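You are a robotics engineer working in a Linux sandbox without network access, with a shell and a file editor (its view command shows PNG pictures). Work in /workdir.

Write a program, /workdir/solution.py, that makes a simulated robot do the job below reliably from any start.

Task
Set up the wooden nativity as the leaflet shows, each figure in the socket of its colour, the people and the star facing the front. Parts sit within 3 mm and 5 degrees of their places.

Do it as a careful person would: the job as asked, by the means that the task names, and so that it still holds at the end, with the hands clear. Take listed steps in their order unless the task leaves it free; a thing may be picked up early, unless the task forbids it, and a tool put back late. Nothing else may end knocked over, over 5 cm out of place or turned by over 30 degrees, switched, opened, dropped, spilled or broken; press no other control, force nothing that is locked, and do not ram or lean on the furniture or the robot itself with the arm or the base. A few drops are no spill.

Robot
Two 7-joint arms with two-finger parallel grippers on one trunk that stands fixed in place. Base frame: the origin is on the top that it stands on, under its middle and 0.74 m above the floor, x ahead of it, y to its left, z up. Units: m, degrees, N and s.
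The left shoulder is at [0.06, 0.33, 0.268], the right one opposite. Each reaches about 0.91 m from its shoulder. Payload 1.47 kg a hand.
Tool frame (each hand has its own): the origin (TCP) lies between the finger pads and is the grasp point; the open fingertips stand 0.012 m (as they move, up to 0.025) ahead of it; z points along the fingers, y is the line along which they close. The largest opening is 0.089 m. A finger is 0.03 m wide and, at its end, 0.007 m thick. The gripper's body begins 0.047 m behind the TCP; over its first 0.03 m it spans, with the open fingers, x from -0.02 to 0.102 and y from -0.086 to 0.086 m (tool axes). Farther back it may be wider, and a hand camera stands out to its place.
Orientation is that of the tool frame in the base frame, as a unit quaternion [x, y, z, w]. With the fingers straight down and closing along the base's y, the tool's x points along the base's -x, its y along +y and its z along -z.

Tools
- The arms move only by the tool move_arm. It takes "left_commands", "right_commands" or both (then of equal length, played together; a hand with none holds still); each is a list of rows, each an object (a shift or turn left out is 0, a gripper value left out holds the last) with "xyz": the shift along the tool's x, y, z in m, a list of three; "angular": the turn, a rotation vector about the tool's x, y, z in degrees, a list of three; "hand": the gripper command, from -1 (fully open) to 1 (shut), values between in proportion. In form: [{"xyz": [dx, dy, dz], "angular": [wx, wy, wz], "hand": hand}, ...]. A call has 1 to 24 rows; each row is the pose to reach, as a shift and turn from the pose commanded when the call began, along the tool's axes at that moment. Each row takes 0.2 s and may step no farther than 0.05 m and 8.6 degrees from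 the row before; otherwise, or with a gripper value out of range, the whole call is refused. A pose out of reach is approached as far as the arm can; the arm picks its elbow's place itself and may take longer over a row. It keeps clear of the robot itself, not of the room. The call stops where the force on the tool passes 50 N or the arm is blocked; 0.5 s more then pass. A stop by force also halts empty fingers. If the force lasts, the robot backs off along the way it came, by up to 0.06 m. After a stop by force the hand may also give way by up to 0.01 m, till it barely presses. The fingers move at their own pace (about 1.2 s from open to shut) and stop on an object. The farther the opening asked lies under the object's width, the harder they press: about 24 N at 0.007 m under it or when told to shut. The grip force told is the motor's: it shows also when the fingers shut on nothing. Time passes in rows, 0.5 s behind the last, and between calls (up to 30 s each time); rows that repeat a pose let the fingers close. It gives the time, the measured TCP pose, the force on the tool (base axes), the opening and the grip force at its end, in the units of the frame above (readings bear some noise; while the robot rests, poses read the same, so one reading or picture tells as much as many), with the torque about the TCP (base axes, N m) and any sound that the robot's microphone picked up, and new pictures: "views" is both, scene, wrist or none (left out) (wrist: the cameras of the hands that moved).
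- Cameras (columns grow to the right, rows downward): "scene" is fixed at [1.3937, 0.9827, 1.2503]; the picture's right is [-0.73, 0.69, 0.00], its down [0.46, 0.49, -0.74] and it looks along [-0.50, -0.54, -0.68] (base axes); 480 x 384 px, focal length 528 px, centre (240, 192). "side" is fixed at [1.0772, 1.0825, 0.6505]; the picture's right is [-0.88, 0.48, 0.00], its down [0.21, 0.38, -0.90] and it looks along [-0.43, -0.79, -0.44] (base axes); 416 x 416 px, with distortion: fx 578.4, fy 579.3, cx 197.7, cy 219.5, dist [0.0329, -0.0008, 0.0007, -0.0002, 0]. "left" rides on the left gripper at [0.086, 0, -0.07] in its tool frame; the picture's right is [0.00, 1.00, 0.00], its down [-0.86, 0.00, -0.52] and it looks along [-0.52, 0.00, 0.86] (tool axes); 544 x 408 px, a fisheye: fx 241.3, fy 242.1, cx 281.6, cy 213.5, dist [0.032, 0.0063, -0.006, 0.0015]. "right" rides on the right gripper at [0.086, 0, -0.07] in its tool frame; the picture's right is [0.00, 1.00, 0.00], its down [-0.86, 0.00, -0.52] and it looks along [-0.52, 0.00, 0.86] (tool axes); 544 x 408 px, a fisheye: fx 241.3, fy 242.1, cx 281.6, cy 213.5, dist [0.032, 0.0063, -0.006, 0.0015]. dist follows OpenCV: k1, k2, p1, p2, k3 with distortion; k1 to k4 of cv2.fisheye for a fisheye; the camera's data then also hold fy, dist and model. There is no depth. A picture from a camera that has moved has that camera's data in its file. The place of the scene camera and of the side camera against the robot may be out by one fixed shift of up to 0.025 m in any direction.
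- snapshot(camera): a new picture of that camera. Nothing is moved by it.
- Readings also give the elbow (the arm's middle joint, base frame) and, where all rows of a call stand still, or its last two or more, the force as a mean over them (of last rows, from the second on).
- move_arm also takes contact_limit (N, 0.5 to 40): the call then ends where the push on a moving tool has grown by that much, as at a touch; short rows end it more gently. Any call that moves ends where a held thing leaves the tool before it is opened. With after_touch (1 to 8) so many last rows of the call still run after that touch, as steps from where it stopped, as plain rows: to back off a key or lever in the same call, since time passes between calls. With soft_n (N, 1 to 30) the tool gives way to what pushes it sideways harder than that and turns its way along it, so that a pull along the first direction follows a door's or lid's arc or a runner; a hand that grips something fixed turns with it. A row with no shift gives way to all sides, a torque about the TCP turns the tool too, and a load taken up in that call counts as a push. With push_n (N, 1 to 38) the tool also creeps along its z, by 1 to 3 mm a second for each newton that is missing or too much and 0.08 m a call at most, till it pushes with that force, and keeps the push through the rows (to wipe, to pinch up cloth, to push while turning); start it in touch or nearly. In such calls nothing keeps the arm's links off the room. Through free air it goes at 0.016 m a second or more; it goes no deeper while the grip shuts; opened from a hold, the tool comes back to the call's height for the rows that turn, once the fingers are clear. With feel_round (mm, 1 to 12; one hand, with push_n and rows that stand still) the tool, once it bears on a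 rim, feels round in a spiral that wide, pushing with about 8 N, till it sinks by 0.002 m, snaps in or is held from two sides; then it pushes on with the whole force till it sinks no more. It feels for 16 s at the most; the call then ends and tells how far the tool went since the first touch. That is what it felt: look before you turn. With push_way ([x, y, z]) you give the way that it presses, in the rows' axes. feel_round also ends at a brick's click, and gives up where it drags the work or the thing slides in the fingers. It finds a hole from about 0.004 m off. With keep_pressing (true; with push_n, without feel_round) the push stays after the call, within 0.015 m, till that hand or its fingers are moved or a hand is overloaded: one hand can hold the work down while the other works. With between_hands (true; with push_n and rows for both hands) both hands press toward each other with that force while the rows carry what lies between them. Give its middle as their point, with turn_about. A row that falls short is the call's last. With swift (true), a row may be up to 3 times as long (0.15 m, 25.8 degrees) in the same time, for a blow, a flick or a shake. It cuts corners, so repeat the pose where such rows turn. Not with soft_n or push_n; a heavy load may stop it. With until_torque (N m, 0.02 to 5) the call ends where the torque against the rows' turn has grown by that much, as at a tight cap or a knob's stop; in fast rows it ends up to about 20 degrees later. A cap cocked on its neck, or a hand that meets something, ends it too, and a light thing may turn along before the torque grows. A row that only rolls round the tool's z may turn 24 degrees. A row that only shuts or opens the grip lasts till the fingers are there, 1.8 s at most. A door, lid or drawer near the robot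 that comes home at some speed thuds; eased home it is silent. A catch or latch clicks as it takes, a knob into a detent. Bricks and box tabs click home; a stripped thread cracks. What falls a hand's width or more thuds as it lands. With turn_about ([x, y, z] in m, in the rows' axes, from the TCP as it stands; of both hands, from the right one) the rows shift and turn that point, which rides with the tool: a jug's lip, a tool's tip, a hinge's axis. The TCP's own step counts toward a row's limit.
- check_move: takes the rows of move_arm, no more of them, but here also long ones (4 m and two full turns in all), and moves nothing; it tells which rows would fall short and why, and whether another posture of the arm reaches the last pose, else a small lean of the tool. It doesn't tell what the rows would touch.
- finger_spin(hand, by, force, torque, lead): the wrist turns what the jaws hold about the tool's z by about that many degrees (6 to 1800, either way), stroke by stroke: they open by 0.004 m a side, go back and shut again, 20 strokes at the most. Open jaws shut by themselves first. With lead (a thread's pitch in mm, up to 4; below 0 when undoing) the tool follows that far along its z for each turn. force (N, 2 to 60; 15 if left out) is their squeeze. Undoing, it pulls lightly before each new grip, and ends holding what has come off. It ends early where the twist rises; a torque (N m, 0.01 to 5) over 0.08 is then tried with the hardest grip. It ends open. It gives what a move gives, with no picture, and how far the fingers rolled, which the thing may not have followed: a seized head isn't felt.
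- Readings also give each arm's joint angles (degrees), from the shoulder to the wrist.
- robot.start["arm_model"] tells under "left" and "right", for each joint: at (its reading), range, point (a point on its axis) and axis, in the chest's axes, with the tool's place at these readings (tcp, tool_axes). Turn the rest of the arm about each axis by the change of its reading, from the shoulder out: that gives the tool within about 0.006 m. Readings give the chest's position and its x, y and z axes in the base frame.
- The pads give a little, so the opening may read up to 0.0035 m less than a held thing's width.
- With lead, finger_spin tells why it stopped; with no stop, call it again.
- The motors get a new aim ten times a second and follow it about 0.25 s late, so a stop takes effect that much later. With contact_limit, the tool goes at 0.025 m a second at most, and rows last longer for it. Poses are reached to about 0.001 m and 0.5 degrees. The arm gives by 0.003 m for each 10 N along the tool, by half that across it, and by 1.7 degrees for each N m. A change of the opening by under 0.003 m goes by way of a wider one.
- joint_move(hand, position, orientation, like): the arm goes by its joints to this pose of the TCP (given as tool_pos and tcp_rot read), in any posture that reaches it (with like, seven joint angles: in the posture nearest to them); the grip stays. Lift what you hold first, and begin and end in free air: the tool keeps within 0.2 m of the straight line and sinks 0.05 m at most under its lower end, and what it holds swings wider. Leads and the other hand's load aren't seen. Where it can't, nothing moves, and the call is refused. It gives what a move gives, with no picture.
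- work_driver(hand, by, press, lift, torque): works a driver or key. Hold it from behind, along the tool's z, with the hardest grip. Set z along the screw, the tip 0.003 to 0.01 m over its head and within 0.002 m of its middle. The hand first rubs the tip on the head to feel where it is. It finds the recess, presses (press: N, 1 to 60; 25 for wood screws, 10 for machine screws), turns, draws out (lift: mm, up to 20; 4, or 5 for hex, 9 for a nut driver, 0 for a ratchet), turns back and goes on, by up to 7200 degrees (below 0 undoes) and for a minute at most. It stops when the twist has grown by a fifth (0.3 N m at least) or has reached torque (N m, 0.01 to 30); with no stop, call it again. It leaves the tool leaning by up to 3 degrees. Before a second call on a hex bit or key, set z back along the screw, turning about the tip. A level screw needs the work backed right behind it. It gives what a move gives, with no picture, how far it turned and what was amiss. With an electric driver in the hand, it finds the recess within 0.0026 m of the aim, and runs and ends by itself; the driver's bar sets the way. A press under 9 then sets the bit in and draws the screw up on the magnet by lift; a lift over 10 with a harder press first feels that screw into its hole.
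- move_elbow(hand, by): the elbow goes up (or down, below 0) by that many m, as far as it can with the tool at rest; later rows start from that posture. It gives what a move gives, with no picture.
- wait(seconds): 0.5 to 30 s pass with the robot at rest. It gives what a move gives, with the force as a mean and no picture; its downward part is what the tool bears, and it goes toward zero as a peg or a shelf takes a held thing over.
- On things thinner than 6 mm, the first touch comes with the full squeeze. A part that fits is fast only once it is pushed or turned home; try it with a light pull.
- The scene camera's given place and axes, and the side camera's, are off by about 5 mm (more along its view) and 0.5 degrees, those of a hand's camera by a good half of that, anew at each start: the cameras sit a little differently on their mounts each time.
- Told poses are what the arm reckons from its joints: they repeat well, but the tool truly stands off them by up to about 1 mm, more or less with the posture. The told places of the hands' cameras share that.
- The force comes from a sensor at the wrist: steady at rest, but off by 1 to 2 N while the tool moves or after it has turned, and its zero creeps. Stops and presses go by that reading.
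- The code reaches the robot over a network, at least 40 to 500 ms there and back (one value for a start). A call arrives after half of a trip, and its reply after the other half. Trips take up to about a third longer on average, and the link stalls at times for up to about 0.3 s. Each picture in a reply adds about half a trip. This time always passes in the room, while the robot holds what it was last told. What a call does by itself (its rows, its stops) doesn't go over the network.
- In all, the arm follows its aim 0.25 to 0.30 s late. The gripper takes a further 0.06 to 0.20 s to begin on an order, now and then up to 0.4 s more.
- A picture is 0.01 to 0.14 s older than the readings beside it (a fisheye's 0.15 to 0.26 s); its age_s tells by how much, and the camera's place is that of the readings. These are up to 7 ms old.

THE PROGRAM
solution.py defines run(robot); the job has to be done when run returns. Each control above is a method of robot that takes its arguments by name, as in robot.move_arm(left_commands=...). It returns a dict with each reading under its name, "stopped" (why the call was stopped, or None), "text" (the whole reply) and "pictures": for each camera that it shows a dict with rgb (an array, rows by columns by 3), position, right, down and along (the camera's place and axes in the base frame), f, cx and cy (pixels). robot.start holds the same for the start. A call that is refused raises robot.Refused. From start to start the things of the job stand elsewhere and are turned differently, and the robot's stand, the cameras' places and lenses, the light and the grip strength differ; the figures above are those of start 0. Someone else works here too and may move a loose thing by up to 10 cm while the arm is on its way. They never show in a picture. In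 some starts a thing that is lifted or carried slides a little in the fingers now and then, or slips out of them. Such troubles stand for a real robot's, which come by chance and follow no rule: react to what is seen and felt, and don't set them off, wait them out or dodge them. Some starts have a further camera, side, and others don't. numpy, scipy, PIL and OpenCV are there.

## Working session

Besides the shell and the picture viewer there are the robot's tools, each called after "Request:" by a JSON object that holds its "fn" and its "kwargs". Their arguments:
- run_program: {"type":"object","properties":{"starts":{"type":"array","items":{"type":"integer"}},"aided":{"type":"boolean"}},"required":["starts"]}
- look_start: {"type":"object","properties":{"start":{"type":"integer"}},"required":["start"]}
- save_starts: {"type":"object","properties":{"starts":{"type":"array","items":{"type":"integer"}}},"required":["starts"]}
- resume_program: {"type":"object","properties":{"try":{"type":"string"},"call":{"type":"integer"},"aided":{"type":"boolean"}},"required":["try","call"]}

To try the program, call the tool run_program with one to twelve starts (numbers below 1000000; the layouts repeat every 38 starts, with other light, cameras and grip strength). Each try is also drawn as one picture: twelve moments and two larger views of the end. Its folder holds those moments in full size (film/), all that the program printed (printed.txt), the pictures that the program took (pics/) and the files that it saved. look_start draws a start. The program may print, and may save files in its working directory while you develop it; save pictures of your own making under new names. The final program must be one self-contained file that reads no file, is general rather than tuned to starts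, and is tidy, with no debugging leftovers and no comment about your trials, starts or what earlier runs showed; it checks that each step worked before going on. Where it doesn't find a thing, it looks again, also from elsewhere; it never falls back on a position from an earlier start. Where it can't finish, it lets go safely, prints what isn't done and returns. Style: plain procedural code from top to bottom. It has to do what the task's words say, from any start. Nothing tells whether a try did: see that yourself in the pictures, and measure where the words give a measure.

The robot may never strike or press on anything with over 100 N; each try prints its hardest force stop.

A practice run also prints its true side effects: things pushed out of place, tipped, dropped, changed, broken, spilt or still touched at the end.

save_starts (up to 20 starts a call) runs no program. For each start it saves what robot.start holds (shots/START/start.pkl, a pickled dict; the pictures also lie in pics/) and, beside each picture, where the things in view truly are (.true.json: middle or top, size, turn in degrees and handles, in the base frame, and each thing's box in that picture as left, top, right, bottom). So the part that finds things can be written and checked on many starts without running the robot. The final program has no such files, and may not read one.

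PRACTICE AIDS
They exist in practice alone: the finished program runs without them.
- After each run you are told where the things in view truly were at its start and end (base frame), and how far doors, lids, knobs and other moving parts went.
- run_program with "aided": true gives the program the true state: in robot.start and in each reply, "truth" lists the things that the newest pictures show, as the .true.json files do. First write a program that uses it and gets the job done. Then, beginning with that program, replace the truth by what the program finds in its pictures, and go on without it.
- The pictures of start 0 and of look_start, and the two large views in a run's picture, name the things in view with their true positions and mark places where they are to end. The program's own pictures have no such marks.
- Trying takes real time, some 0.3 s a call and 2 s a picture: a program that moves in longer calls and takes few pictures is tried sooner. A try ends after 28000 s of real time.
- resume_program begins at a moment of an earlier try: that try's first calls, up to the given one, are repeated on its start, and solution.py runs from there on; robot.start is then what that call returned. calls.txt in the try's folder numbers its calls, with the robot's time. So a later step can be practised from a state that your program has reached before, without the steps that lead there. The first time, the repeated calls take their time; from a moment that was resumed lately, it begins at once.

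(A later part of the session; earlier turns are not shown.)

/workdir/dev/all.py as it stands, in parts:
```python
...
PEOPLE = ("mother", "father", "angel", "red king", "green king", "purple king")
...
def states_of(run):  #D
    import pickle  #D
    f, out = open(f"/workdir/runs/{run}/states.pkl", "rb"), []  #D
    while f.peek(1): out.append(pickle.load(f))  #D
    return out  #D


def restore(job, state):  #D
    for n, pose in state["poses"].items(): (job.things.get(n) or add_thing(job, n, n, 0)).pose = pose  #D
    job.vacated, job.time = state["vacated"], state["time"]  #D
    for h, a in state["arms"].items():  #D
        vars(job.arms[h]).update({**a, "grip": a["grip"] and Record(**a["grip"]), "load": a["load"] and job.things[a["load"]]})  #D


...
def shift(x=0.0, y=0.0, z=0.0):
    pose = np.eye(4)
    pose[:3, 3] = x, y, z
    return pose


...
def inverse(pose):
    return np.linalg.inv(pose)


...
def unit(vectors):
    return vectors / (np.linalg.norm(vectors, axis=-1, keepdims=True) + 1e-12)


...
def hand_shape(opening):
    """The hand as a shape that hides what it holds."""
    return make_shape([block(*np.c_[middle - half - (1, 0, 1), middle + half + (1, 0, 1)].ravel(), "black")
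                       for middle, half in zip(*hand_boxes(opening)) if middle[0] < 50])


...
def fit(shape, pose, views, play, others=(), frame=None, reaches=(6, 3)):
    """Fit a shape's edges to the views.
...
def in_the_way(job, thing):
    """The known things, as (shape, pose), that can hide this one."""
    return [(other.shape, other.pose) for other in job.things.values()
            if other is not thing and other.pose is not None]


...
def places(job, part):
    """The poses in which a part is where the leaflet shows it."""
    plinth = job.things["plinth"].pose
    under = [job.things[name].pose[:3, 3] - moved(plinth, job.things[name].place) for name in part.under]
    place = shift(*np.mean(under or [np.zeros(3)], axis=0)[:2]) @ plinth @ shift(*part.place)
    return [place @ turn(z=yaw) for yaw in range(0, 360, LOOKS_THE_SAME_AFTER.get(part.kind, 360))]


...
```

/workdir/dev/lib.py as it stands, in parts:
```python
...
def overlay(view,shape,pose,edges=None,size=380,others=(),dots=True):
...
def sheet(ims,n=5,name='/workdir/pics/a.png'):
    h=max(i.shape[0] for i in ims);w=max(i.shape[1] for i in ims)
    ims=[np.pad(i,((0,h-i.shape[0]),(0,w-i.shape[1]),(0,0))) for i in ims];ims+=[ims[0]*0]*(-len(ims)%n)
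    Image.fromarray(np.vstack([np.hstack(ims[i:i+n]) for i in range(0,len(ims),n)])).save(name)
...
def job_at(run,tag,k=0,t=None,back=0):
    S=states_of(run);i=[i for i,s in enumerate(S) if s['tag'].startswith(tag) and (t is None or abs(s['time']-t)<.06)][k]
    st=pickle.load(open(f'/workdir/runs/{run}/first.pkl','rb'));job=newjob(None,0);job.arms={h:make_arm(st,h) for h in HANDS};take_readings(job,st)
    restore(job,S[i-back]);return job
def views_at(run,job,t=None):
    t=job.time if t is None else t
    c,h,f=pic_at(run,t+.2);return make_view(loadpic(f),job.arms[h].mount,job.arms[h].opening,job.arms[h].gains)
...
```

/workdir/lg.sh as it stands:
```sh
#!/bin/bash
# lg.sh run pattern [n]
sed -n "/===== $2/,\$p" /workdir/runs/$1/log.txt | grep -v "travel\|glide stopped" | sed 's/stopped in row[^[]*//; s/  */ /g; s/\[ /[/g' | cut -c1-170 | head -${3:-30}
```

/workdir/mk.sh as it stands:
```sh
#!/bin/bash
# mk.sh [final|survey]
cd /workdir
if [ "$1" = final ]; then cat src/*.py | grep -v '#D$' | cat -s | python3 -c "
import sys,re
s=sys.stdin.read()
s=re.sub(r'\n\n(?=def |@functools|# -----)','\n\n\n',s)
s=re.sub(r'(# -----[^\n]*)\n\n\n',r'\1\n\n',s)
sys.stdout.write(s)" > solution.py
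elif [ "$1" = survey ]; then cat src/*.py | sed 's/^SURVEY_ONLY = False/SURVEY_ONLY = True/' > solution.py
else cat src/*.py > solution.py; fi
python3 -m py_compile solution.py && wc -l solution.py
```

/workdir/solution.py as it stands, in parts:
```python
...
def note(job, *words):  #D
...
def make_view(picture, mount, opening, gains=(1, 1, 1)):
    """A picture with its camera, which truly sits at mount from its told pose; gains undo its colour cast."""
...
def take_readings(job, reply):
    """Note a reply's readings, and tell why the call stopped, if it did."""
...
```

View /workdir/pics/a.png

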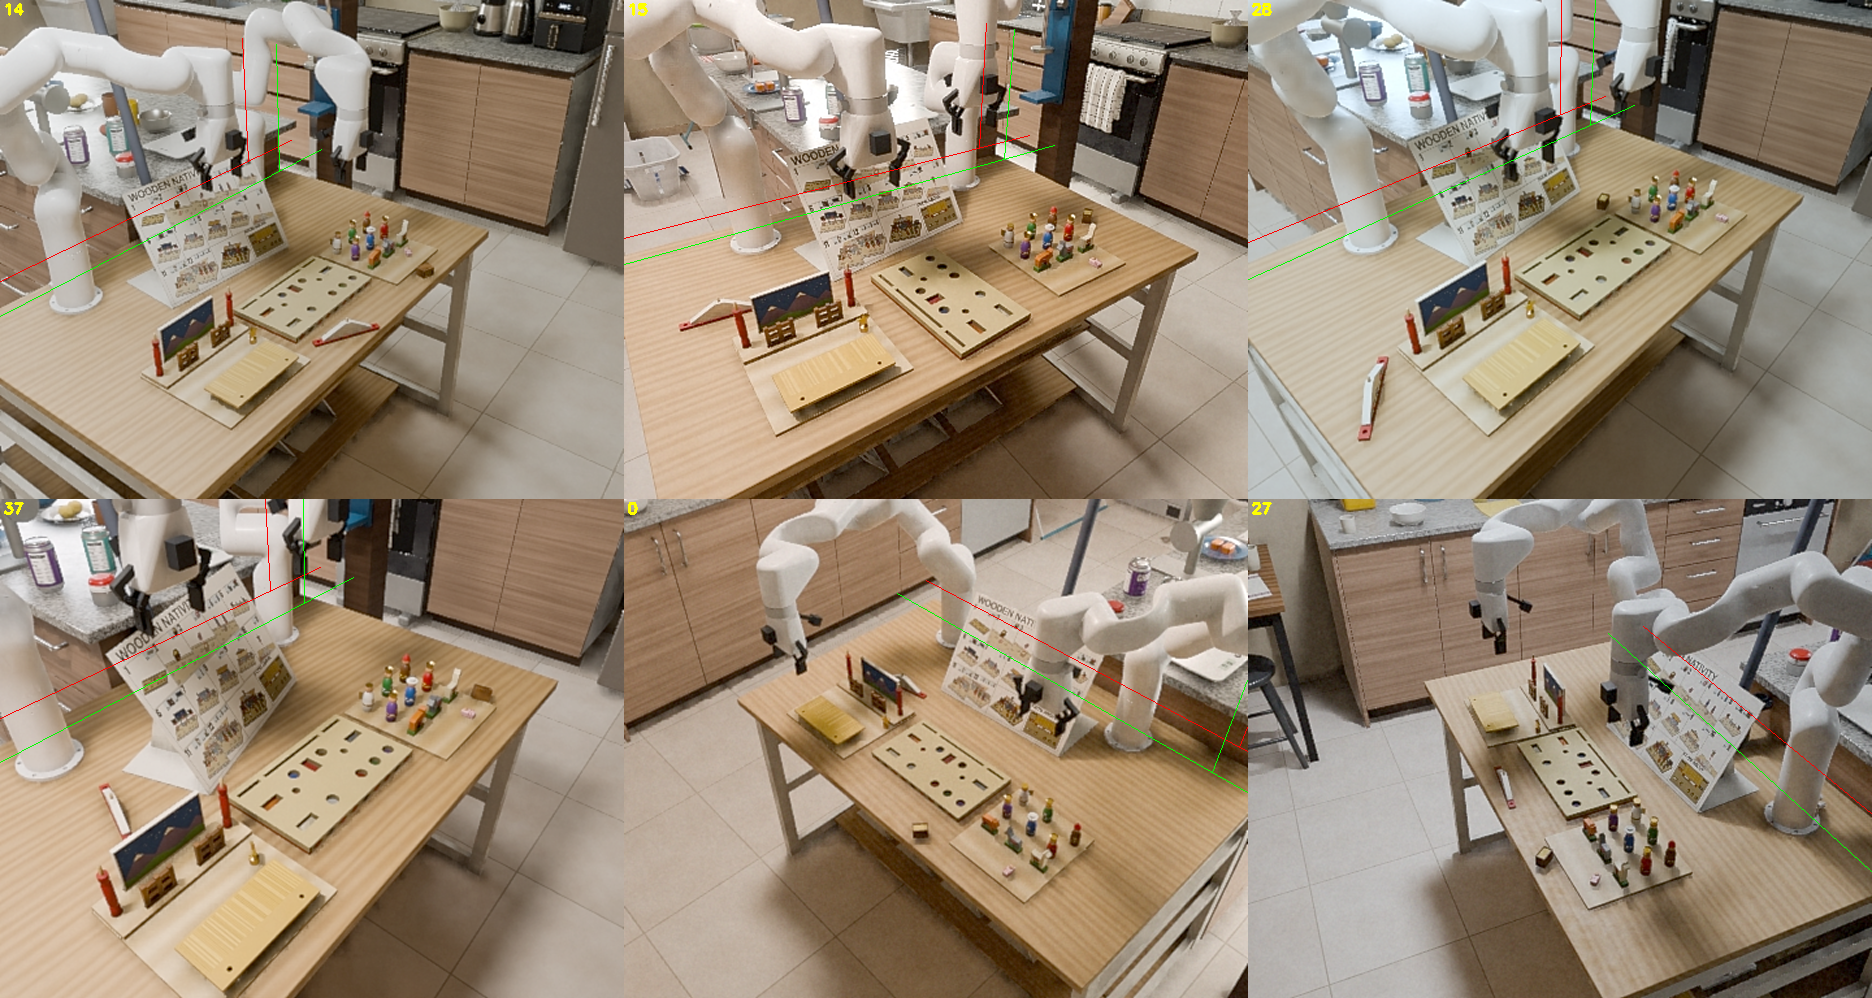

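```bash
cd /workdir && grep -h " mount " runs/023_start{159,161,162,165}/log.txt | cut -c1-170; ./lg.sh 023_start159 "llama 0" 32 | cut -c1-170;  ./lg.sh 023_start159 "llama 2" 34 | tail -25 | cut -c1-170
```

```text
  24.9 mount right [ 1.75  1.72 -7.85 -0.16 -0.02 -0.15  0.03  0.01  0.  ] [0.89 0.89 0.87 0.87 0.86 0.88] [1.31 1.47 0.75 1.15 1.12 1.15]
  49.5 mount left [-0.04  1.4  -1.39  0.07  0.24 -0.42 -0.01  0.    0.01] [0.87 0.88 0.87 0.88 0.87 0.87] [1.09 0.67 1.38 1.03 5.98 0.87]
  25.0 mount right [ 1.6   1.4  -3.31 -0.11  0.35  0.03  0.01  0.01  0.01] [0.89 0.89 0.86 0.87 0.86 0.87] [2.27 3.36 3.39 2.3  2.35 0.63]
  49.5 mount left [-5.09  1.52 -3.86 -0.11  0.29 -0.31 -0.03 -0.01  0.01] [0.87 0.87 0.87 0.88 0.86 0.86] [0.89 1.65 3.26 1.96 0.97 1.02]
  26.9 mount right [ 1.46  0.47  6.76 -0.27  0.24  0.18  0.01  0.01 -0.02] [0.89 0.88 0.89 0.89 0.89 0.87] [1.01 1.37 1.35 1.23 2.54 1.44]
  54.9 mount left [-1.71  0.28  0.48  0.01 -0.07  0.08 -0.   -0.   -0.01] [0.86 0.89 0.86 0.87 0.89 0.88] [0.95 0.5  1.37 1.6  0.54 0.76]
  25.3 mount right [-1.55 -0.57 -1.57 -0.03  0.04 -0.01  0.01 -0.   -0.  ] [0.87 0.88 0.87 0.87 0.86 0.88] [1.14 1.2  1.22 1.89 2.98 1.43]
  47.5 mount left [-0.9   3.36 -3.26 -0.32  0.03 -0.25 -0.   -0.    0.02] [0.87 0.87 0.86 0.88 0.86 0.87] [0.94 0.72 1.54 1.22 3.58 1.53]
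 761.2 ===== llama 0
 761.2 off llama 495.43 0.27
 761.2 plan left final 14 [4. -0. 62.97] [0. 0. -1.] [-1. 0. 0.] 34 8.262164 [0. 1.91]
 770.1 see llama [0.42 0.48 -0. ] [0. -0. -0.05] sup 0.65 153 plain inf rival 0.59
 776.2 shut 13.9 -0.52 0.57 [0. -0.2 0. ]
 778.9 lifted 13.9 [0.1 0.2 -0.2]
 782.0 plinth [-1.36 -3.58 0.15 -0.13 0.1 0.25] 0.82 164
 782.0 held [0.13 -0.03 0.04 0. -0.06 -0. ] 0.67 113 | slid [0.4 -0.01 0.14] [0. -0.67 -0. ] 0.67 1
 785.2 plinth [2.09 1.38 0.32 -0.03 0.08 0.1 ] 0.74 169
 785.2 held [0.03 -0.08 0.05 0.01 -0.15 -0.01] 0.5 115 | slid [-0.29 -0.1 0.46] [0.01 -0.41 -0.01] 0.52 1
 788.3 insert 0 [-0.28 -0.73 11.74] [0.18 -0.25 -0.22] [0. 0.1 0.5]
 790.8 pushed [-0.78 -1.24 11.64] [0.18 -0.25 -0.14] [-0.9 1.4 8. ]
 796.0 wiggled [-0.98 -0.65 11.64] [0.18 -0.09 -0.22] [0.3 -1.2 3.1]
 798.5 pushed [-1.07 -0.84 11.55] [0.1 -0.17 -0.22] [-0.7 0. 7.9]
 800.4 plinth [0.46 -0.86 0.45 -0.11 0.09 0.05] 0.76 194
 800.4 held [0.2 -0.08 0.06 0.01 -0.1 -0.01] 0.47 115 | slid [0.23 -0.11 0.43] [0.01 1.95 -0.01] 0.5 1
 821.3 plinth [0. 1.2 0.44 -0.09 0.08 -0.05] 0.49 97
 821.3 held [-0.7 -0.11 -0.04 0.01 -0.06 -0.01] 0.47 169 | slid [-1.55 -0.11 0.55] [0.01 0.1 -0.01] 0.51 2
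 827.4 insert 1 [-0.04 -0.17 10.68] [0.01 0.06 0.14] [-0.2 0.3 0.9]
 829.9 pushed [-0.51 -0.45 10.59] [-0.16 -0.11 0.14] [-0.5 1. 7.3]
 835.1 wiggled [-0.53 -0.46 10.58] [-0.07 -0.02 0.14] [0.1 -0.7 2.8]
 837.6 pushed [-0.61 -0.64 10.59] [-0.16 -0.11 0.14] [-1.2 0.7 7.7]
 841.1 insert 2 [2.38 -0.52 10.79] [-0.07 -0.19 -0.26] [0. 0. 0.6]
 843.6 pushed [1.88 -1.19 10.69] [-0.16 -0.43 -0.18] [-1.4 0.6 7.3]
 848.8 wiggled [1.56 -1.22 10.58] [0.01 -0.27 -0.02] [0.3 -0.8 3. ]
 851.3 pushed [1.48 -1.4 10.49] [-0.15 -0.43 -0.02] [-0.9 0.1 7.9]
 855.5 insert 3 [-4.31 -0.22 10.68] [-0.16 -0.11 -0.02] [0. -0.1 0.9]
 858.0 pushed [-4.33 -0.85 10.88] [-0.07 0.14 -0.18] [-0.6 0.4 7.2]
 863.2 wiggled [-4.52 -0.35 10.88] [-0.07 0.14 -0.18] [0.4 -0.6 3.8]
 865.7 pushed [-4.62 -0.55 10.88] [-0.07 0.14 -0.18] [-1. 0.5 7.6]
 866.8 TROUBLE llama it does not go in
 866.8 ===== llama 1
1002.4 see llama [0.62 0.08 -0. ] [0. -0. -0.29] sup 0.65 152 plain inf rival 0.6
1008.2 shut 13.9 -0.12 0.47 [-0.1 0.1 0.1]
1011.0 lifted 13.9 [0. 0.3 -0.3]
1013.3 plinth [-0.42 -0.44 0.49 -0.08 -0.03 0.17] 0.77 181
1013.3 held [-0.29 -0.06 -0.01 0.01 -0.13 -0. ] 0.43 117 | slid [0.23 -0.05 -0.49] [0.01 -0.87 -0. ] 0.44 1
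1016.7 plinth [0.09 0.01 0.56 0.03 0.05 -0.14] 0.77 141
1016.7 held [-0.3 -0.09 0. 0.01 -0.14 -0.01] 0.59 113 | slid [0.15 -0.1 -0.34] [0.01 -0.94 -0.01] 0.61 1
1019.9 insert 0 [0.26 -0.42 11.83] [0.12 0.11 0.08] [0. 0.1 0.6]
1022.4 pushed [-1.1 -1.54 11.34] [-0.13 -0.46 0.08] [0. 0.3 6.8]
1027.6 wiggled [-1.2 -1.25 11.44] [-0.13 -0.3 -0.08] [0.4 -1.3 3.1]
1030.1 pushed [-1.29 -1.44 11.35] [-0.21 -0.38 -0.08] [-1. 0.2 7.9]
1031.2 plinth [-0.56 -0.2 0.04 -0.21 0. 0.26] 0.76 166
1031.2 held [0.12 -0.04 0.02 0.01 0.03 -0. ] 0.62 114 | slid [0.27 -0.05 -0.08] [0. -0.13 -0. ] 0.63 1
1053.1 plinth [2.27 0.74 -1.18 -0.05 0.01 -0.59] 0.52 138
1053.1 held [0.05 -0.1 0.03 0.01 0.02 -0.01] 0.59 171 | slid [-0.51 -0.11 0.6 ] [0.01 0.54 -0.01] 0.6 2
1059.1 insert 1 [-1.1 0.18 10.84] [-0.22 -0.1 -0.26] [-0.7 0.2 0.6]
1061.5 pushed [0.44 1.39 2.94] [-0.21 -0.26 -0.26] [-0.1 -0.8 -0.1]
1066.8 wiggled [-0.34 0.69 -0.45] [-0.3 -0.18 -0.34] [-0.7 -0.9 4.2]
1070.8 ===== llama 3
1079.6 plinth [0.22 2.62 -0.17 -0.1 -0.09 -0.27] 0.84 285
1079.6 see llama [0.02 0.18 0.83] [0.16 -0.07 0.32] sup 0.68 222 plain inf rival 0.34
1079.6 off llama 0.85 0.37
1079.6 ===== angel 0
1081.4 off angel 299.16 0.74
1081.4 plan left final 24.2 [0. -8. 47.91] [-0. 0. -1.] [-0. -1. 0.] 340 7.466064 [0. 2.94]
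```

```bash
cd /workdir && ./lg.sh 023_start162 "angel 0" 42 | cut -c1-170;  ./lg.sh 023_start162 "red king 0" 32 | cut -c1-170; grep -n "def sockets_of_plinth" -A22 src/20_shapes.py
```

```text
 766.9 ===== angel 0
 766.9 off angel 304.51 90.18
 766.9 plan left final 24.2 [0. -8. 47.91] [-0. 0. -1.] [-0. -1. 0.] 209 7.3648653 [0. 2.55]
 772.1 see angel [-0.22 0.09 0. ] [-0. -0. -0.1] sup 0.7 225 plain inf rival 0.4
 778.6 shut 23.2 0.09 0.01 [0. 0. 0.3]
 781.6 lifted 23.2 [0.2 0. -0.2]
 785.8 plinth [1.03 0.12 0.01 0.18 0.08 -0.23] 0.81 281
 785.8 held [1.32 -0.08 0.14 0. 0.09 0. ] 0.4 200 | slid [0.83 -0.1 0.85] [0. 0.79 0. ] 0.42 1
 789.5 plinth [-0.18 -0.05 -0.01 0.11 0.1 0.05] 0.83 221
 789.5 held [1.12 -0.02 0.11 0. 0.04 0. ] 0.31 202 | slid [-0.29 -0.01 2.34] [0. -0.39 0. ] 0.32 1
 793.1 insert 0 [-0.42 0.49 11.5 ] [-0.19 -0.18 0.43] [1. -0.4 0.2]
 795.6 pushed [-1.86 4.5 8.58] [-0.68 -0.5 0.27] [0.3 -3.1 6.3]
 801.0 wiggled [-1.23 2.39 8.5 ] [-0.19 -0.34 0.27] [1.1 -2.3 3.1]
 803.5 pushed [-1.59 2.7 8.3 ] [-0.19 -0.18 0.27] [-0.8 -1.3 7.4]
 804.9 plinth [0.3 0.12 -0.12 0.06 0.04 0.04] 0.73 213
 804.9 held [0.06 -0.03 -0. 0. 0.02 0. ] 0.2 193 | slid [-0.1 -0.04 -3.13] [0. 14.68 0. ] 0.35 1
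 812.9 plinth [0.79 -1.06 -0.46 -0.13 0.16 -0.7 ] 0.65 167
 812.9 held [0.02 -0.03 -0.01 0. 0.03 0. ] 0.2 196 | slid [1.56 -0.05 -3.72] [0. 13.89 0. ] 0.35 2
 819.5 insert 1 [-1.31 0.07 9.41] [-0.14 -0.28 0.31] [0.4 -0.3 0.7]
 822.0 pushed [-1.69 1.37 8.71] [-0.14 -0.28 0.23] [-0.9 -0.4 7.6]
 827.4 wiggled [-1.19 1.17 8.81] [-0.14 -0.28 0.23] [2.1 -1.7 2.1]
 830.0 pushed [-1.49 1.67 8.61] [-0.14 -0.28 0.23] [-0.5 -1. 7.9]
 834.1 insert 2 [-1.16 3.9 7.8 ] [-0.06 -0.2 -0.18] [0.5 -0.2 0.5]
 836.7 pushed [-1.98 6.34 6.53] [-0.22 -0.36 -0.26] [-1.3 -1.4 7.5]
 842.1 wiggled [-1.48 5.84 6.83] [-0.22 -0.36 -0.26] [0.4 -2. 3.9]
 844.7 pushed [-2.08 6.34 6.33] [-0.22 -0.36 -0.26] [-0.8 -1.9 7.6]
 849.4 insert 3 [-0.28 -3.4 10.3 ] [-0.06 -0.2 -0.18] [0.4 -0.8 0.5]
 852.0 pushed [-1.21 -1.86 9.52] [-0.22 -0.36 -0.18] [-0.8 -1. 7.6]
 857.4 wiggled [-0.66 -2.1 9.83] [-0.3 -0.12 0.15] [0.7 -1.6 3.5]
 859.9 pushed [-0.92 -1.23 9.25] [-0.38 -0.2 0.15] [-0.9 -1.1 7.2]
 861.3 TROUBLE angel it does not go in
 861.3 ===== angel 1
 865.9 plinth [-0.05 -0.27 0.1 0.01 0.02 0.06] 0.8 44
 865.9 held [0.7 -0.02 0.07 0. 0.03 0. ] 0.23 191 | slid [0.23 -0.02 0.93] [0. 0.03 0. ] 0.26 1
 870.1 plinth [0. 0. 0. 0. 0. 0.] 0.0 0
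 870.1 held [0.18 -0.03 0.03 0. -0.04 0. ] 0.23 190 | slid [0.11 -0.04 -3.25] [0. -0.7 0. ] 0.25 1
 873.2 insert 0 [-0.51 -0.25 1.12] [-0.16 -0.16 -0.4 ] [0.1 0. 0.4]
 880.6 see angel [0.04 -4.44 0. ] [0. -0. 0.37] sup 0.02 215 plain inf rival 0.03
 891.9 free [662.65 177.96 13.31] 89.77 0.68 4911.49 | standing 0.46 145.49
 891.9 search angel [662.65 177.96 13.31] 151.26 89.77 sup 0.68 654.55 col 0.55 plain inf
 891.9 off angel 144.6 93.21
 891.9 plan left VIA0 24.2 [-0. -17.24 37.95] [0. 0.87 -0.5 ] [-0. 0.5 0.87] 36 12.241447 [0. 0.]
 977.0 ===== red king 0
 987.4 see red king [-0.01 -0.12 0. ] [0. -0. 1.29] sup 0.74 252 plain 44.44 rival 0.42
 987.4 off red king 405.97 89.82
 987.4 plan left final 24.2 [-4. -6.93 42.91] [-0. 0. -1.] [-0.5 -0.87 0. ] 72 5.98337 [0. 2.15]
 995.0 see red king [0.68 0.44 0. ] [-0. -0. -2.36] sup 0.62 203 plain 13.36 rival 0.32
1001.4 shut 23.2 0.31 -0.49 [-0.1 -0.3 0.2]
1004.2 lifted 23.2 [-0.2 -0.1 -0.1]
1008.9 plinth [-0.11 0.71 -0.29 0.05 0.08 -0.13] 0.71 298
1008.9 held [1.28 -0.07 0.12 0. 0.1 0. ] 0.25 191 | slid [0.28 -0.07 1.81] [0. 0.03 0. ] 0.27 1
1012.7 plinth [-0.01 -0.35 -0.09 0.04 0.06 -0.06] 0.64 213
1012.7 held [1.01 -0.04 0.11 -0. 0.01 0. ] 0.23 192 | slid [0.03 -0.04 1.6 ] [0. -0.32 0. ] 0.26 1
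1015.7 insert 0 [-0.13 -0.01 12. ] [0.06 -0. 0.31] [0.1 -0.1 0.5]
1018.3 pushed [-0.49 0.83 11.51] [0.14 0.31 0.31] [-1.6 0. 8.7]
1023.7 wiggled [-0.11 0.36 11.91] [0.1 0.15 0.31] [0.5 -1.2 3.7]
1026.2 pushed [-0.31 0.46 11.81] [0.1 0.15 0.31] [-0.9 -0.2 7.4]
1027.4 plinth [0.41 -0.32 0.59 -0.02 0.08 -0.07] 0.64 204
1027.4 held [0.47 -0.05 0.05 0. 0.02 0. ] 0.23 193 | slid [0.22 -0.03 0.55] [0. -0.41 0. ] 0.24 1
1033.8 plinth [1.31 -1.95 -0.38 -0.07 0.05 -0.33] 0.76 190
1033.8 held [0.75 -0.08 0.07 -0. 0.03 0. ] 0.27 193 | slid [5.2 -0.13 -4.56] [-0. -2.31 0. ] 0.37 2
1039.2 insert 1 [-0.76 0.29 16.23] [0.26 -0.28 -0.13] [0.6 0.1 0.3]
1041.8 pushed [-1.67 -0.64 5.14] [0.3 -0.12 -0.13] [-1.5 3.8 8.1]
1047.2 wiggled [-1.57 -0.61 5.23] [0.26 -0.28 -0.13] [0.9 1.3 2.9]
1049.7 pushed [-1.68 -0.64 5.04] [0. -0.3 -0.13] [0.2 1.5 7.1]
1052.7 insert 2 [-0.38 -0.05 15.23] [0.33 0.02 0.55] [0.5 0.9 0.2]
1055.3 pushed [-0.74 -0.84 4.85] [0.02 0.11 0.49] [0.1 0.9 6.4]
1060.7 wiggled [-0.47 -0.94 4.84] [0.18 0.06 0.49] [1.5 0. 2.8]
1063.2 pushed [-0.7 -1.01 4.65] [0.12 0.16 0.49] [-0.1 1.2 7.6]
1068.1 ===== red king 1
1072.2 plinth [-0.96 0.78 -0.7 0.02 0.12 0.47] 0.71 252
1072.2 see red king [-0.32 0.15 1.11] [-0.6 0.17 -1.03] sup 0.74 219 plain 47.67 rival 0.4
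1072.2 off red king 1.16 1.2
1072.2 ===== green king 0
273:def sockets_of_plinth():
274-    slots = [(0, 78, 80.5, 4.5), (-121, 78, 28.5, 4.5), (121, 78, 28.5, 4.5), (0, 32, 12.5, 19.5),
275-             (-121, 22, 21.5, 9.5), (121, 22, 21.5, 9.5), (-118, -56, 21.5, 9.5)]
276-    return ([oblong(x - a, x + a, y - b, y + b) for x, y, a, b in slots]
277-            + [ring(x, 40, 12.55, 28) for x in (-41, 41)] + [ring(x, 8, 8.5) for x in (-72, 72)]
278-            + [ring(x, -56, 12.55, 28) for x in (-48, 40, 85, 130)])
279-
280-
281-def plinth():
282-    shape = make_shape([block(-160, 160, -95, 95, 0, 20, "sand")]
283-                       + [on_top(hole, 20, "hole", "sand") for hole in sockets_of_plinth()])
284-    shape.edges.lengths *= shape.edges.flat  # The outer edges are rounded: only the sockets are fitted.
285-    return shape
286-
287-
288-def rack():
289-    """The tray of the stable's parts, with its rack and with the block under the roof."""
290-    return make_shape([block(x0, x1, y0, y1, 0, top, "tray") for x0, x1, y0, y1, top in SLABS["rack"]])
291-
292-
293-def leaflet():
294-    sheet = block(-210, 210, 0, 2, 7, 313, "paper")
295-    return make_shape([[(moved(turn(x=-LEAFLET_LEAN), corners), *paints) for corners, *paints in sheet]])
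```

```bash
cd /workdir && ./mk.sh survey && cat >> solution.py <<'EOF'

def look(job, arm):
    ps=[job.robot.snapshot(camera=arm.hand)["pictures"][arm.hand]]
    for w in (0.5,1.5):
        take_readings(job,job.robot.wait(seconds=w));ps.append(job.robot.snapshot(camera=arm.hand)["pictures"][arm.hand])
    g=[np.float32(p["rgb"]).mean(2)[20:276,140:396] for p in ps];W=cv2.createHanningWindow((256,256),cv2.CV_32F)
    note(job,"settle",arm.hand,ps[0].get("age_s"),*[x for i in (0,1) for x in (np.array(cv2.phaseCorrelate(g[i].copy(),g[2].copy(),W)[0]),(np.array(ps[i]["position"])-ps[2]["position"])*1000)])
    return make_view(ps[2], arm.mount, arm.opening, arm.gains)
EOF
```

```text
2058 solution.py
```

Request:
{"fn": "run_program", "kwargs": {"starts": [159,162], "aided": true}}

```text
start 159: the program ran to its end; ended at 142 s after 135 calls; force stops 0; side effects: none; picture: runs/024_start159/film.png
truly, at the start (base frame, m): nativity plinth middle [0.513, -0.035, 0.01], turned 90.0 degrees; painted back wall middle [0.441, -0.36, 0.057], turned 93.0 degrees; little fence middle [0.494, -0.407, 0.036], turned 93.0 degrees; stable post middle [0.471, -0.468, 0.066], turned 93.0 degrees; little fence middle [0.488, -0.307, 0.036], turned 93.0 degrees; stable post middle [0.459, -0.249, 0.066], turned 93.0 degrees; straw roof middle [0.628, -0.35, 0.031], turned 93.0 degrees; flowered gable middle [0.536, -0.427, 0.035], turned -85.0 degrees; gilt star middle [0.519, -0.262, 0.03], turned 177.0 degrees; mother figure middle [0.513, 0.27, 0.042], turned 90.0 degrees; father figure middle [0.453, 0.345, 0.042], turned 90.0 degrees; angel figure middle [0.452, 0.195, 0.042], turned 90.0 degrees; red king figure middle [0.513, 0.345, 0.042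], turned 90.0 degrees; green king figure middle [0.453, 0.27, 0.042], turned 90.0 degrees; purple king figure middle [0.513, 0.195, 0.042], turned 90.0 degrees; llama figure middle [0.573, 0.347, 0.044], turned 90.0 degrees
truly, at the end (base frame, m): nativity plinth middle [0.513, -0.035, 0.01], turned 90.0 degrees; painted back wall middle [0.441, -0.36, 0.057], turned 93.0 degrees; little fence middle [0.494, -0.407, 0.036], turned 93.0 degrees; stable post middle [0.471, -0.468, 0.066], turned 93.0 degrees; little fence middle [0.488, -0.307, 0.036], turned 93.0 degrees; stable post middle [0.459, -0.249, 0.066], turned 93.0 degrees; straw roof middle [0.628, -0.35, 0.031], turned 93.0 degrees; flowered gable middle [0.536, -0.427, 0.035], turned -85.0 degrees; gilt star middle [0.519, -0.262, 0.03], turned 177.0 degrees; mother figure middle [0.513, 0.27, 0.042], turned 90.0 degrees; father figure middle [0.453, 0.345, 0.042], turned 90.0 degrees; angel figure middle [0.452, 0.195, 0.042], turned 90.0 degrees; red king figure middle [0.513, 0.345, 0.042], turned 90.0 degrees; green king figure middle [0.453, 0.27, 0.042], turned 90.0 degrees; purple king figure middle [0.513, 0.195, 0.042], turned 90.0 degrees; llama figure middle [0.573, 0.347, 0.044], turned 90.0 degrees

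start 162: the program ran to its end; ended at 157 s after 135 calls; force stops 0; side effects: none; picture: runs/024_start162/film.png
truly, at the start (base frame, m): nativity plinth middle [0.572, -0.018, 0.01], turned 180.0 degrees; painted back wall middle [0.431, -0.255, 0.057], turned 90.0 degrees; little fence middle [0.481, -0.305, 0.036], turned 90.0 degrees; stable post middle [0.455, -0.365, 0.066], turned 90.0 degrees; little fence middle [0.481, -0.205, 0.036], turned 90.0 degrees; stable post middle [0.455, -0.145, 0.066], turned 90.0 degrees; straw roof middle [0.618, -0.255, 0.031], turned 90.0 degrees; flowered gable middle [0.419, -0.478, 0.027], turned 43.0 degrees; gilt star middle [0.531, -0.155, 0.03], turned 90.0 degrees; mother figure middle [0.513, 0.37, 0.042], turned 90.0 degrees; father figure middle [0.453, 0.445, 0.042], turned 90.0 degrees; angel figure middle [0.452, 0.295, 0.042], turned 90.0 degrees; red king figure middle [0.513, 0.445, 0.042], turned 90.0 degrees; green king figure middle [0.453, 0.37, 0.042], turned 90.0 degrees; purple king figure middle [0.513, 0.295, 0.042], turned 90.0 degrees; llama figure middle [0.573, 0.447, 0.044], turned 90.0 degrees
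truly, at the end (base frame, m): nativity plinth middle [0.572, -0.018, 0.01], turned 180.0 degrees; painted back wall middle [0.431, -0.255, 0.057], turned 90.0 degrees; little fence middle [0.481, -0.305, 0.036], turned 90.0 degrees; stable post middle [0.455, -0.365, 0.066], turned 90.0 degrees; little fence middle [0.481, -0.205, 0.036], turned 90.0 degrees; stable post middle [0.455, -0.145, 0.066], turned 90.0 degrees; straw roof middle [0.618, -0.255, 0.031], turned 90.0 degrees; flowered gable middle [0.419, -0.478, 0.027], turned 43.0 degrees; gilt star middle [0.531, -0.155, 0.03], turned 90.0 degrees; mother figure middle [0.513, 0.37, 0.042], turned 90.0 degrees; father figure middle [0.453, 0.445, 0.042], turned 90.0 degrees; angel figure middle [0.452, 0.295, 0.042], turned 90.0 degrees; red king figure middle [0.513, 0.445, 0.042], turned 90.0 degrees; green king figure middle [0.453, 0.37, 0.042], turned 90.0 degrees; purple king figure middle [0.513, 0.295, 0.042], turned 90.0 degrees; llama figure middle [0.573, 0.447, 0.044], turned 90.0 degrees
```

```bash
cd /workdir && for s in 159 162; do grep -h "settle" runs/024_start$s/log.txt | cut -c1-170 | head -16; grep -h " mount " runs/024_start$s/log.txt; done
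```

```text
   7.7 settle left 0.23 [-0.2  -0.18] [0.1 0.3 0. ] [ 0.   -0.03] [0. 0. 0.]
  13.1 settle left 0.2 [0.04 0.28] [-0.2 -0.1  0.1] [-0.03  0.  ] [0. 0. 0.]
  21.6 settle right 0.19 [-0.07  0.34] [-0.1 -0.2  0.5] [-0.    0.04] [0. 0. 0.]
  26.9 settle right 0.2 [-0.32  0.12] [-0.1  0.2 -0.1] [ 0.02 -0.02] [ 0.  -0.1  0. ]
  36.8 settle right 0.21 [ 0.1  -0.12] [-0.1  0.2  0.1] [-0.01 -0.02] [0. 0. 0.]
  43.0 settle right 0.21 [ 0.14 -0.13] [ 0.3 -0.1 -0.1] [ 0.04 -0.04] [0. 0. 0.]
  48.1 settle right 0.19 [ 0.48 -0.06] [0.  0.3 0.1] [0.04 0.  ] [0. 0. 0.]
  54.5 settle right 0.21 [0.11 0.51] [0.  0.  0.1] [0.   0.01] [0. 0. 0.]
  60.9 settle right 0.21 [0.4  0.05] [ 0.1 -0.4  0.1] [-0.01  0.02] [0. 0. 0.]
  65.9 settle right 0.21 [-1.1  -0.14] [ 0.3 -0.9 -0.2] [ 0.01 -0.01] [0. 0. 0.]
  71.1 settle right 0.2 [0.46 0.17] [ 0.1  0.  -0.2] [-0.03  0.01] [0.  0.1 0. ]
  77.2 settle right 0.2 [-0.04  0.02] [ 0.1 -0.1  0.1] [-0.01  0.02] [0. 0. 0.]
  84.0 settle right 0.19 [0.07 0.09] [0.  0.1 0. ] [-0.01  0.01] [0. 0. 0.]
  94.4 settle left 0.22 [ 0.43 -0.2 ] [-0.1 -0.4 -0.1] [0.   0.02] [0. 0. 0.]
 100.6 settle left 0.22 [ 0.08 -0.34] [ 0.2  0.  -0.2] [0.04 0.04] [0. 0. 0.]
 105.7 settle left 0.22 [-1.43 -0.54] [-0.2 -0.3  0.2] [-0.02 -0.01] [0. 0. 0.]
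  54.5 mount right [ 1.82  1.13 -7.92 -0.25 -0.04 -0.18  0.03  0.   -0.01] [0.89 0.89 0.87 0.87 0.87 0.87] [1.58 0.59 0.73 0.85 0.59 0.39]
 112.2 mount left [ 0.72  1.56 -1.71  0.11  0.14 -0.31 -0.    0.    0.  ] [0.87 0.87 0.87 0.88 0.86 0.87] [1.3  0.5  1.   0.89 0.67 0.54]
   7.9 settle left 0.17 [-0.23 -0.05] [ 0.1  0.2 -0.1] [-0.    0.01] [0. 0. 0.]
  13.9 settle left 0.19 [0.17 0.17] [-0.1 -0.1 -0.1] [-0.02  0.02] [0. 0. 0.]
  23.0 settle right 0.23 [ 0.16 -0.13] [ 0.1 -0.2  0. ] [0.04 0.02] [0. 0. 0.]
  29.0 settle right 0.22 [-0.01 -0.13] [-0.1 -0.1 -0.1] [-0.03 -0.  ] [0. 0. 0.]
  40.2 settle right 0.23 [-0.14 -0.08] [ 0.   0.2 -0.1] [0.01 0.  ] [0. 0. 0.]
  47.1 settle right 0.24 [ 0.12 -0.33] [ 0.1  0.  -0.2] [ 0.04 -0.05] [0. 0. 0.]
  52.9 settle right 0.23 [ 0.07 -0.2 ] [0.  0.  0.1] [ 0.02 -0.02] [0. 0. 0.]
  60.0 settle right 0.23 [-0.06 -0.09] [-0.1  0.   0. ] [-0.01  0.01] [0. 0. 0.]
  67.0 settle right 0.23 [-0.06 -0.09] [ 0.   0.  -0.1] [0.   0.03] [0. 0. 0.]
  73.4 settle right 0.22 [0.02 0.02] [0.  0.2 0. ] [ 0.02 -0.01] [0. 0. 0.]
  79.0 settle right 0.23 [-0.25  0.04] [-0.2 -0.3  0.1] [-0.01 -0.02] [0. 0. 0.]
  85.7 settle right 0.22 [0.13 0.07] [ 0.  -0.1  0.1] [0.03 0.02] [0. 0. 0.]
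  92.3 settle right 0.25 [ 0.4  -0.03] [-0.3 -0.1  0. ] [-0.02  0.03] [0. 0. 0.]
 104.3 settle left 0.17 [ 0.25 -0.3 ] [-0.1  0.  -0.2] [ 0.02 -0.05] [0. 0. 0.]
 110.9 settle left 0.19 [0.13 0.27] [0.  0.1 0. ] [-0.01 -0.03] [0. 0. 0.]
 117.6 settle left 0.19 [-0.04  0.09] [-0.1  0.  -0.2] [0.02 0.02] [0. 0. 0.]
  60.0 mount right [ 1.53  0.56  6.92 -0.27  0.27  0.08  0.01  0.01 -0.01] [0.89 0.88 0.89 0.89 0.89 0.88] [0.75 0.83 0.41 0.38 0.6  0.76]
 125.5 mount left [-1.27  0.46  0.38  0.03 -0.17  0.19  0.    0.   -0.01] [0.87 0.89 0.87 0.87 0.89 0.88] [0.95 0.43 0.83 0.71 0.35 0.63]
```

```bash
cd /workdir && cat > /tmp/s.py <<'EOF'
exec(open('/workdir/dev/lib.py').read())
ims=[];r='023_start162'
for t in (789.5,804.9,1012.7):
    job=job_at(r,'held',t=t);arm=job.arms['left'];p=arm.load;v=views_at(r,job);oth=[(hand_shape(arm.grip.width),arm.tool)]
    T=arm.tool@inverse(arm.grip.taken)
    ims+=[overlay(v,p.shape,T,dots=False),overlay(v,p.shape,T,others=oth)]
    f=fit(p.shape,T,[v],(3,3,3,.03,.2,.03),oth,arm.tool@shift(z=15),(8,5,3,2));print(f.change,f.support)
    ims.append(overlay(v,p.shape,f.pose,f.sights[0][1]))
sheet(ims,3)
EOF
timeout 100 python3 /tmp/s.py
```

```text
[ 1.51 -1.77  0.13 -0.   -0.04  0.  ] 0.6295239162033993
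[ 0.81 -2.48 -0.61 -0.    0.02 -0.  ] 0.24322556938420603
[ 0.83 -1.59  0.6   0.   -0.02  0.  ] 0.5929745977953308
```

View /workdir/pics/a.png

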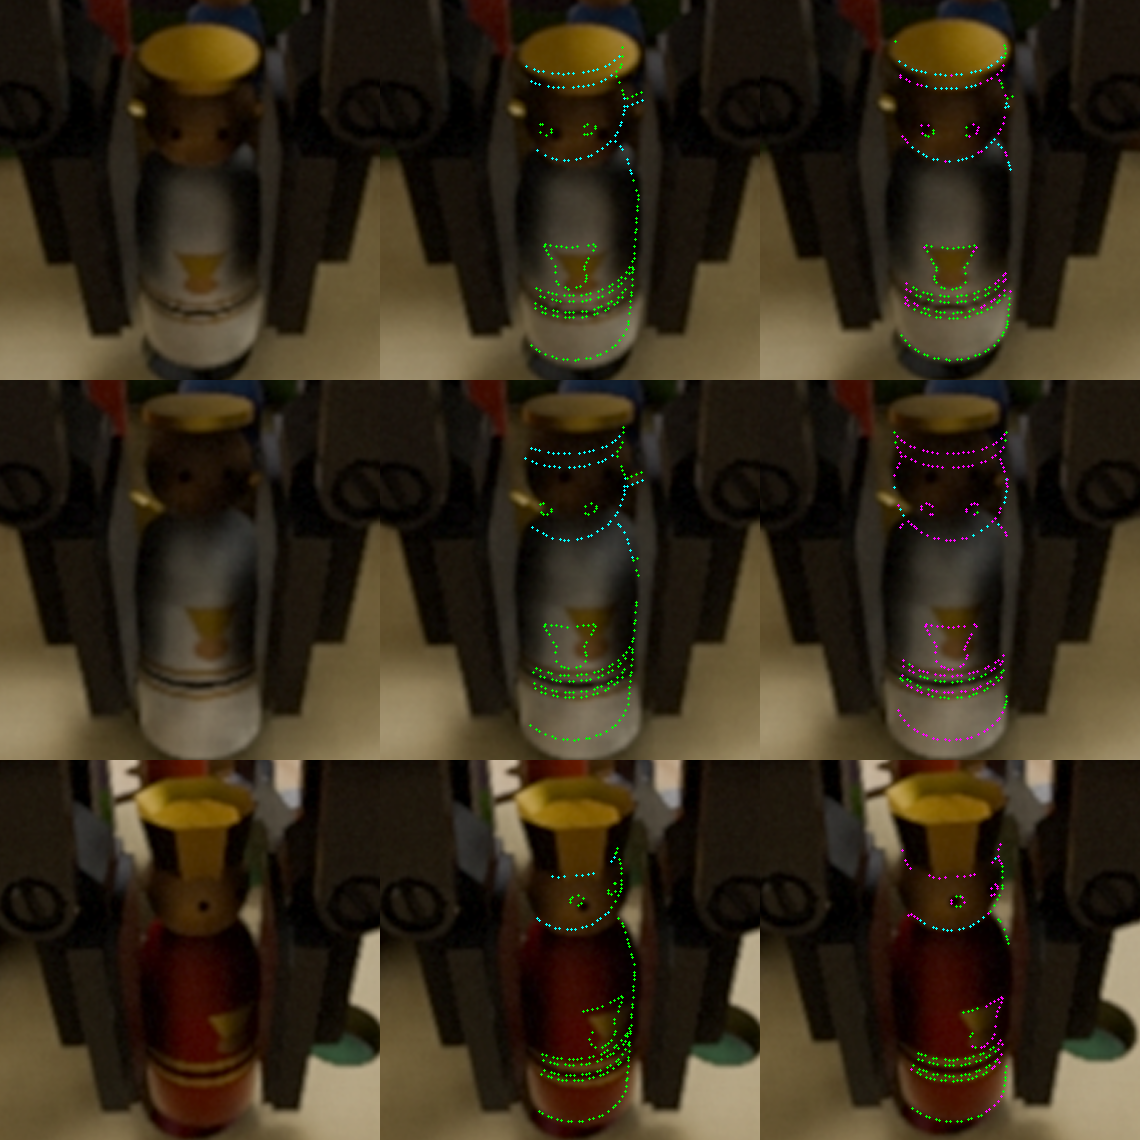

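```bash
cd /workdir && cat > dev/hf.py <<'EOF'
exec(open('/workdir/dev/lib.py').read())
import re
rows=[]
def part_frame(arm,T):
    pads=arm.tool@shift(z=15);F=np.eye(4);y=arm.tool[:3,1];z=T[:3,2];x=unit(np.cross(y,z));F[:3,:3]=np.c_[x,np.cross(z,x),z];F[:3,3]=T[:3,3]+z*((pads[:3,3]-T[:3,3])@z);return F
for d in sorted(sum([glob.glob(f'/workdir/runs/{a}*') for a in sys.argv[1:]],[])):
    r=os.path.basename(d);S=states_of(r);job=job_at(r,'=====')
    for i,s in enumerate(S):
        if s['tag'].startswith('insert 0') and S[i-1 - S[i-1]['tag'].startswith('glide')]['tag'].startswith('held'):
            h=i-1-S[i-1]['tag'].startswith('glide')
            if S[h-2]['tag'].startswith('travel'): continue
            j=i
            while S[j+1]['tag'].split()[0] in('pushed','wiggled'): j+=1
            restore(job,S[j]);arm=next(a for a in job.arms.values() if a.load);p=arm.load
            if p.kind=='roof': continue
            e=p.pose[:3,3]-places(job,p)[0][:3,3]
            if abs(e).max()>8 or e[2]>3: continue
            believed=arm.grip.pose.copy()
            restore(job,S[h]);v=views_at(r,job);T=arm.tool@inverse(arm.grip.taken);F=part_frame(arm,T)
            used=((arm.tool@inverse(believed))[:3,3]-T[:3,3])@F[:3,:3];true=used-e@F[:3,:3]
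            oth=in_the_way(job,p)+[(hand_shape(arm.grip.width),arm.tool)]
            out=[]
            for play in ((.3,.3,.1,.03,.2,4 if p.kind in PEOPLE else .03),(1,1,.1,.03,.2,6 if p.kind in PEOPLE else .03)):
                f=fit(p.shape,T,[v],play,oth,F,(5,3,2));out+=[*((f.pose[:3,3]-T[:3,3])@F[:3,:2]),f.change[5],f.support]
            rows.append((r,p.kind,j>i,*true[:2],*used[:2],*out))
pickle.dump(rows,open('/tmp/hf.pkl','wb'))
rms=lambda a:np.sqrt(np.mean(np.square(a)))
for ks in [PEOPLE,('ox','donkey','llama'),('manger',),('baby',),('wall',),('fence',),('post',),('gable',),('star',)]:
    A=np.array([r[2:] for r in rows if r[1] in ks],float)
    print(f"{ks[0]:7} n{len(A)} pushed {A[:,0].mean():.2f}",*[f"| {ax} none {rms(A[:,1+k]):.2f}({A[:,1+k].mean():+.2f}) used {rms(A[:,1+k]-A[:,3+k]):.2f} mid {rms(A[:,1+k]-A[:,5+k]):.2f}({(A[:,1+k]-A[:,5+k]).mean():+.2f}) free {rms(A[:,1+k]-A[:,9+k]):.2f} r{np.corrcoef(A[:,1+k],A[:,5+k])[0,1]:.2f}" for k,ax in enumerate('xy')],f"yaw {rms(A[:,7]):.1f} sup {A[:,8].mean():.2f}/{A[:,8].min():.2f}")
EOF
timeout 550 python3 dev/hf.py 020 023
```

```text
mother  n65 pushed 0.40 | x none 0.79(+0.10) used 0.44 mid 0.47(-0.16) free 0.52 r0.83 | y none 0.74(-0.29) used 0.71 mid 0.45(+0.07) free 0.49 r0.81 yaw 1.7 sup 0.64/0.44
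ox      n23 pushed 0.78 | x none 0.82(+0.21) used 0.58 mid 0.59(-0.18) free 0.63 r0.71 | y none 0.87(-0.59) used 0.84 mid 0.49(-0.19) free 0.50 r0.71 yaw 0.0 sup 0.59/0.36
manger  n8 pushed 0.50 | x none 1.20(-0.26) used 0.51 mid 0.53(+0.00) free 0.54 r0.90 | y none 0.41(-0.10) used 0.41 mid 0.38(+0.05) free 0.53 r0.82 yaw 0.0 sup 0.56/0.47
baby    n9 pushed 0.78 | x none 0.83(+0.05) used 0.71 mid 0.70(+0.44) free 0.77 r0.76 | y none 0.93(-0.58) used 0.94 mid 0.95(-0.50) free 1.08 r-0.04 yaw 0.0 sup 0.59/0.42
wall    n7 pushed 0.57 | x none 0.94(-0.40) used 0.96 mid 1.03(-0.71) free 1.08 r0.52 | y none 0.36(-0.12) used 0.31 mid 0.50(+0.08) free 0.53 r0.44 yaw 0.0 sup 0.71/0.61
fence   n18 pushed 0.50 | x none 0.74(-0.27) used 0.65 mid 0.67(-0.31) free 0.72 r0.52 | y none 0.58(-0.24) used 0.55 mid 0.61(-0.21) free 0.97 r0.19 yaw 0.0 sup 0.49/0.15
post    n18 pushed 0.39 | x none 0.61(+0.11) used 0.53 mid 0.56(-0.12) free 0.59 r0.44 | y none 0.65(-0.08) used 0.62 mid 0.50(+0.22) free 0.52 r0.72 yaw 0.0 sup 0.59/0.53
gable   n7 pushed 0.14 | x none 0.94(+0.15) used 0.59 mid 0.59(+0.19) free 0.57 r0.80 | y none 0.58(-0.24) used 0.46 mid 0.59(+0.11) free 0.62 r0.30 yaw 0.0 sup 0.67/0.57
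star    n7 pushed 0.00 | x none 0.46(+0.18) used 0.39 mid 0.40(+0.09) free 0.52 r0.55 | y none 0.47(-0.23) used 0.45 mid 0.35(-0.01) free 0.40 r0.53 yaw 0.0 sup 0.55/0.44
```

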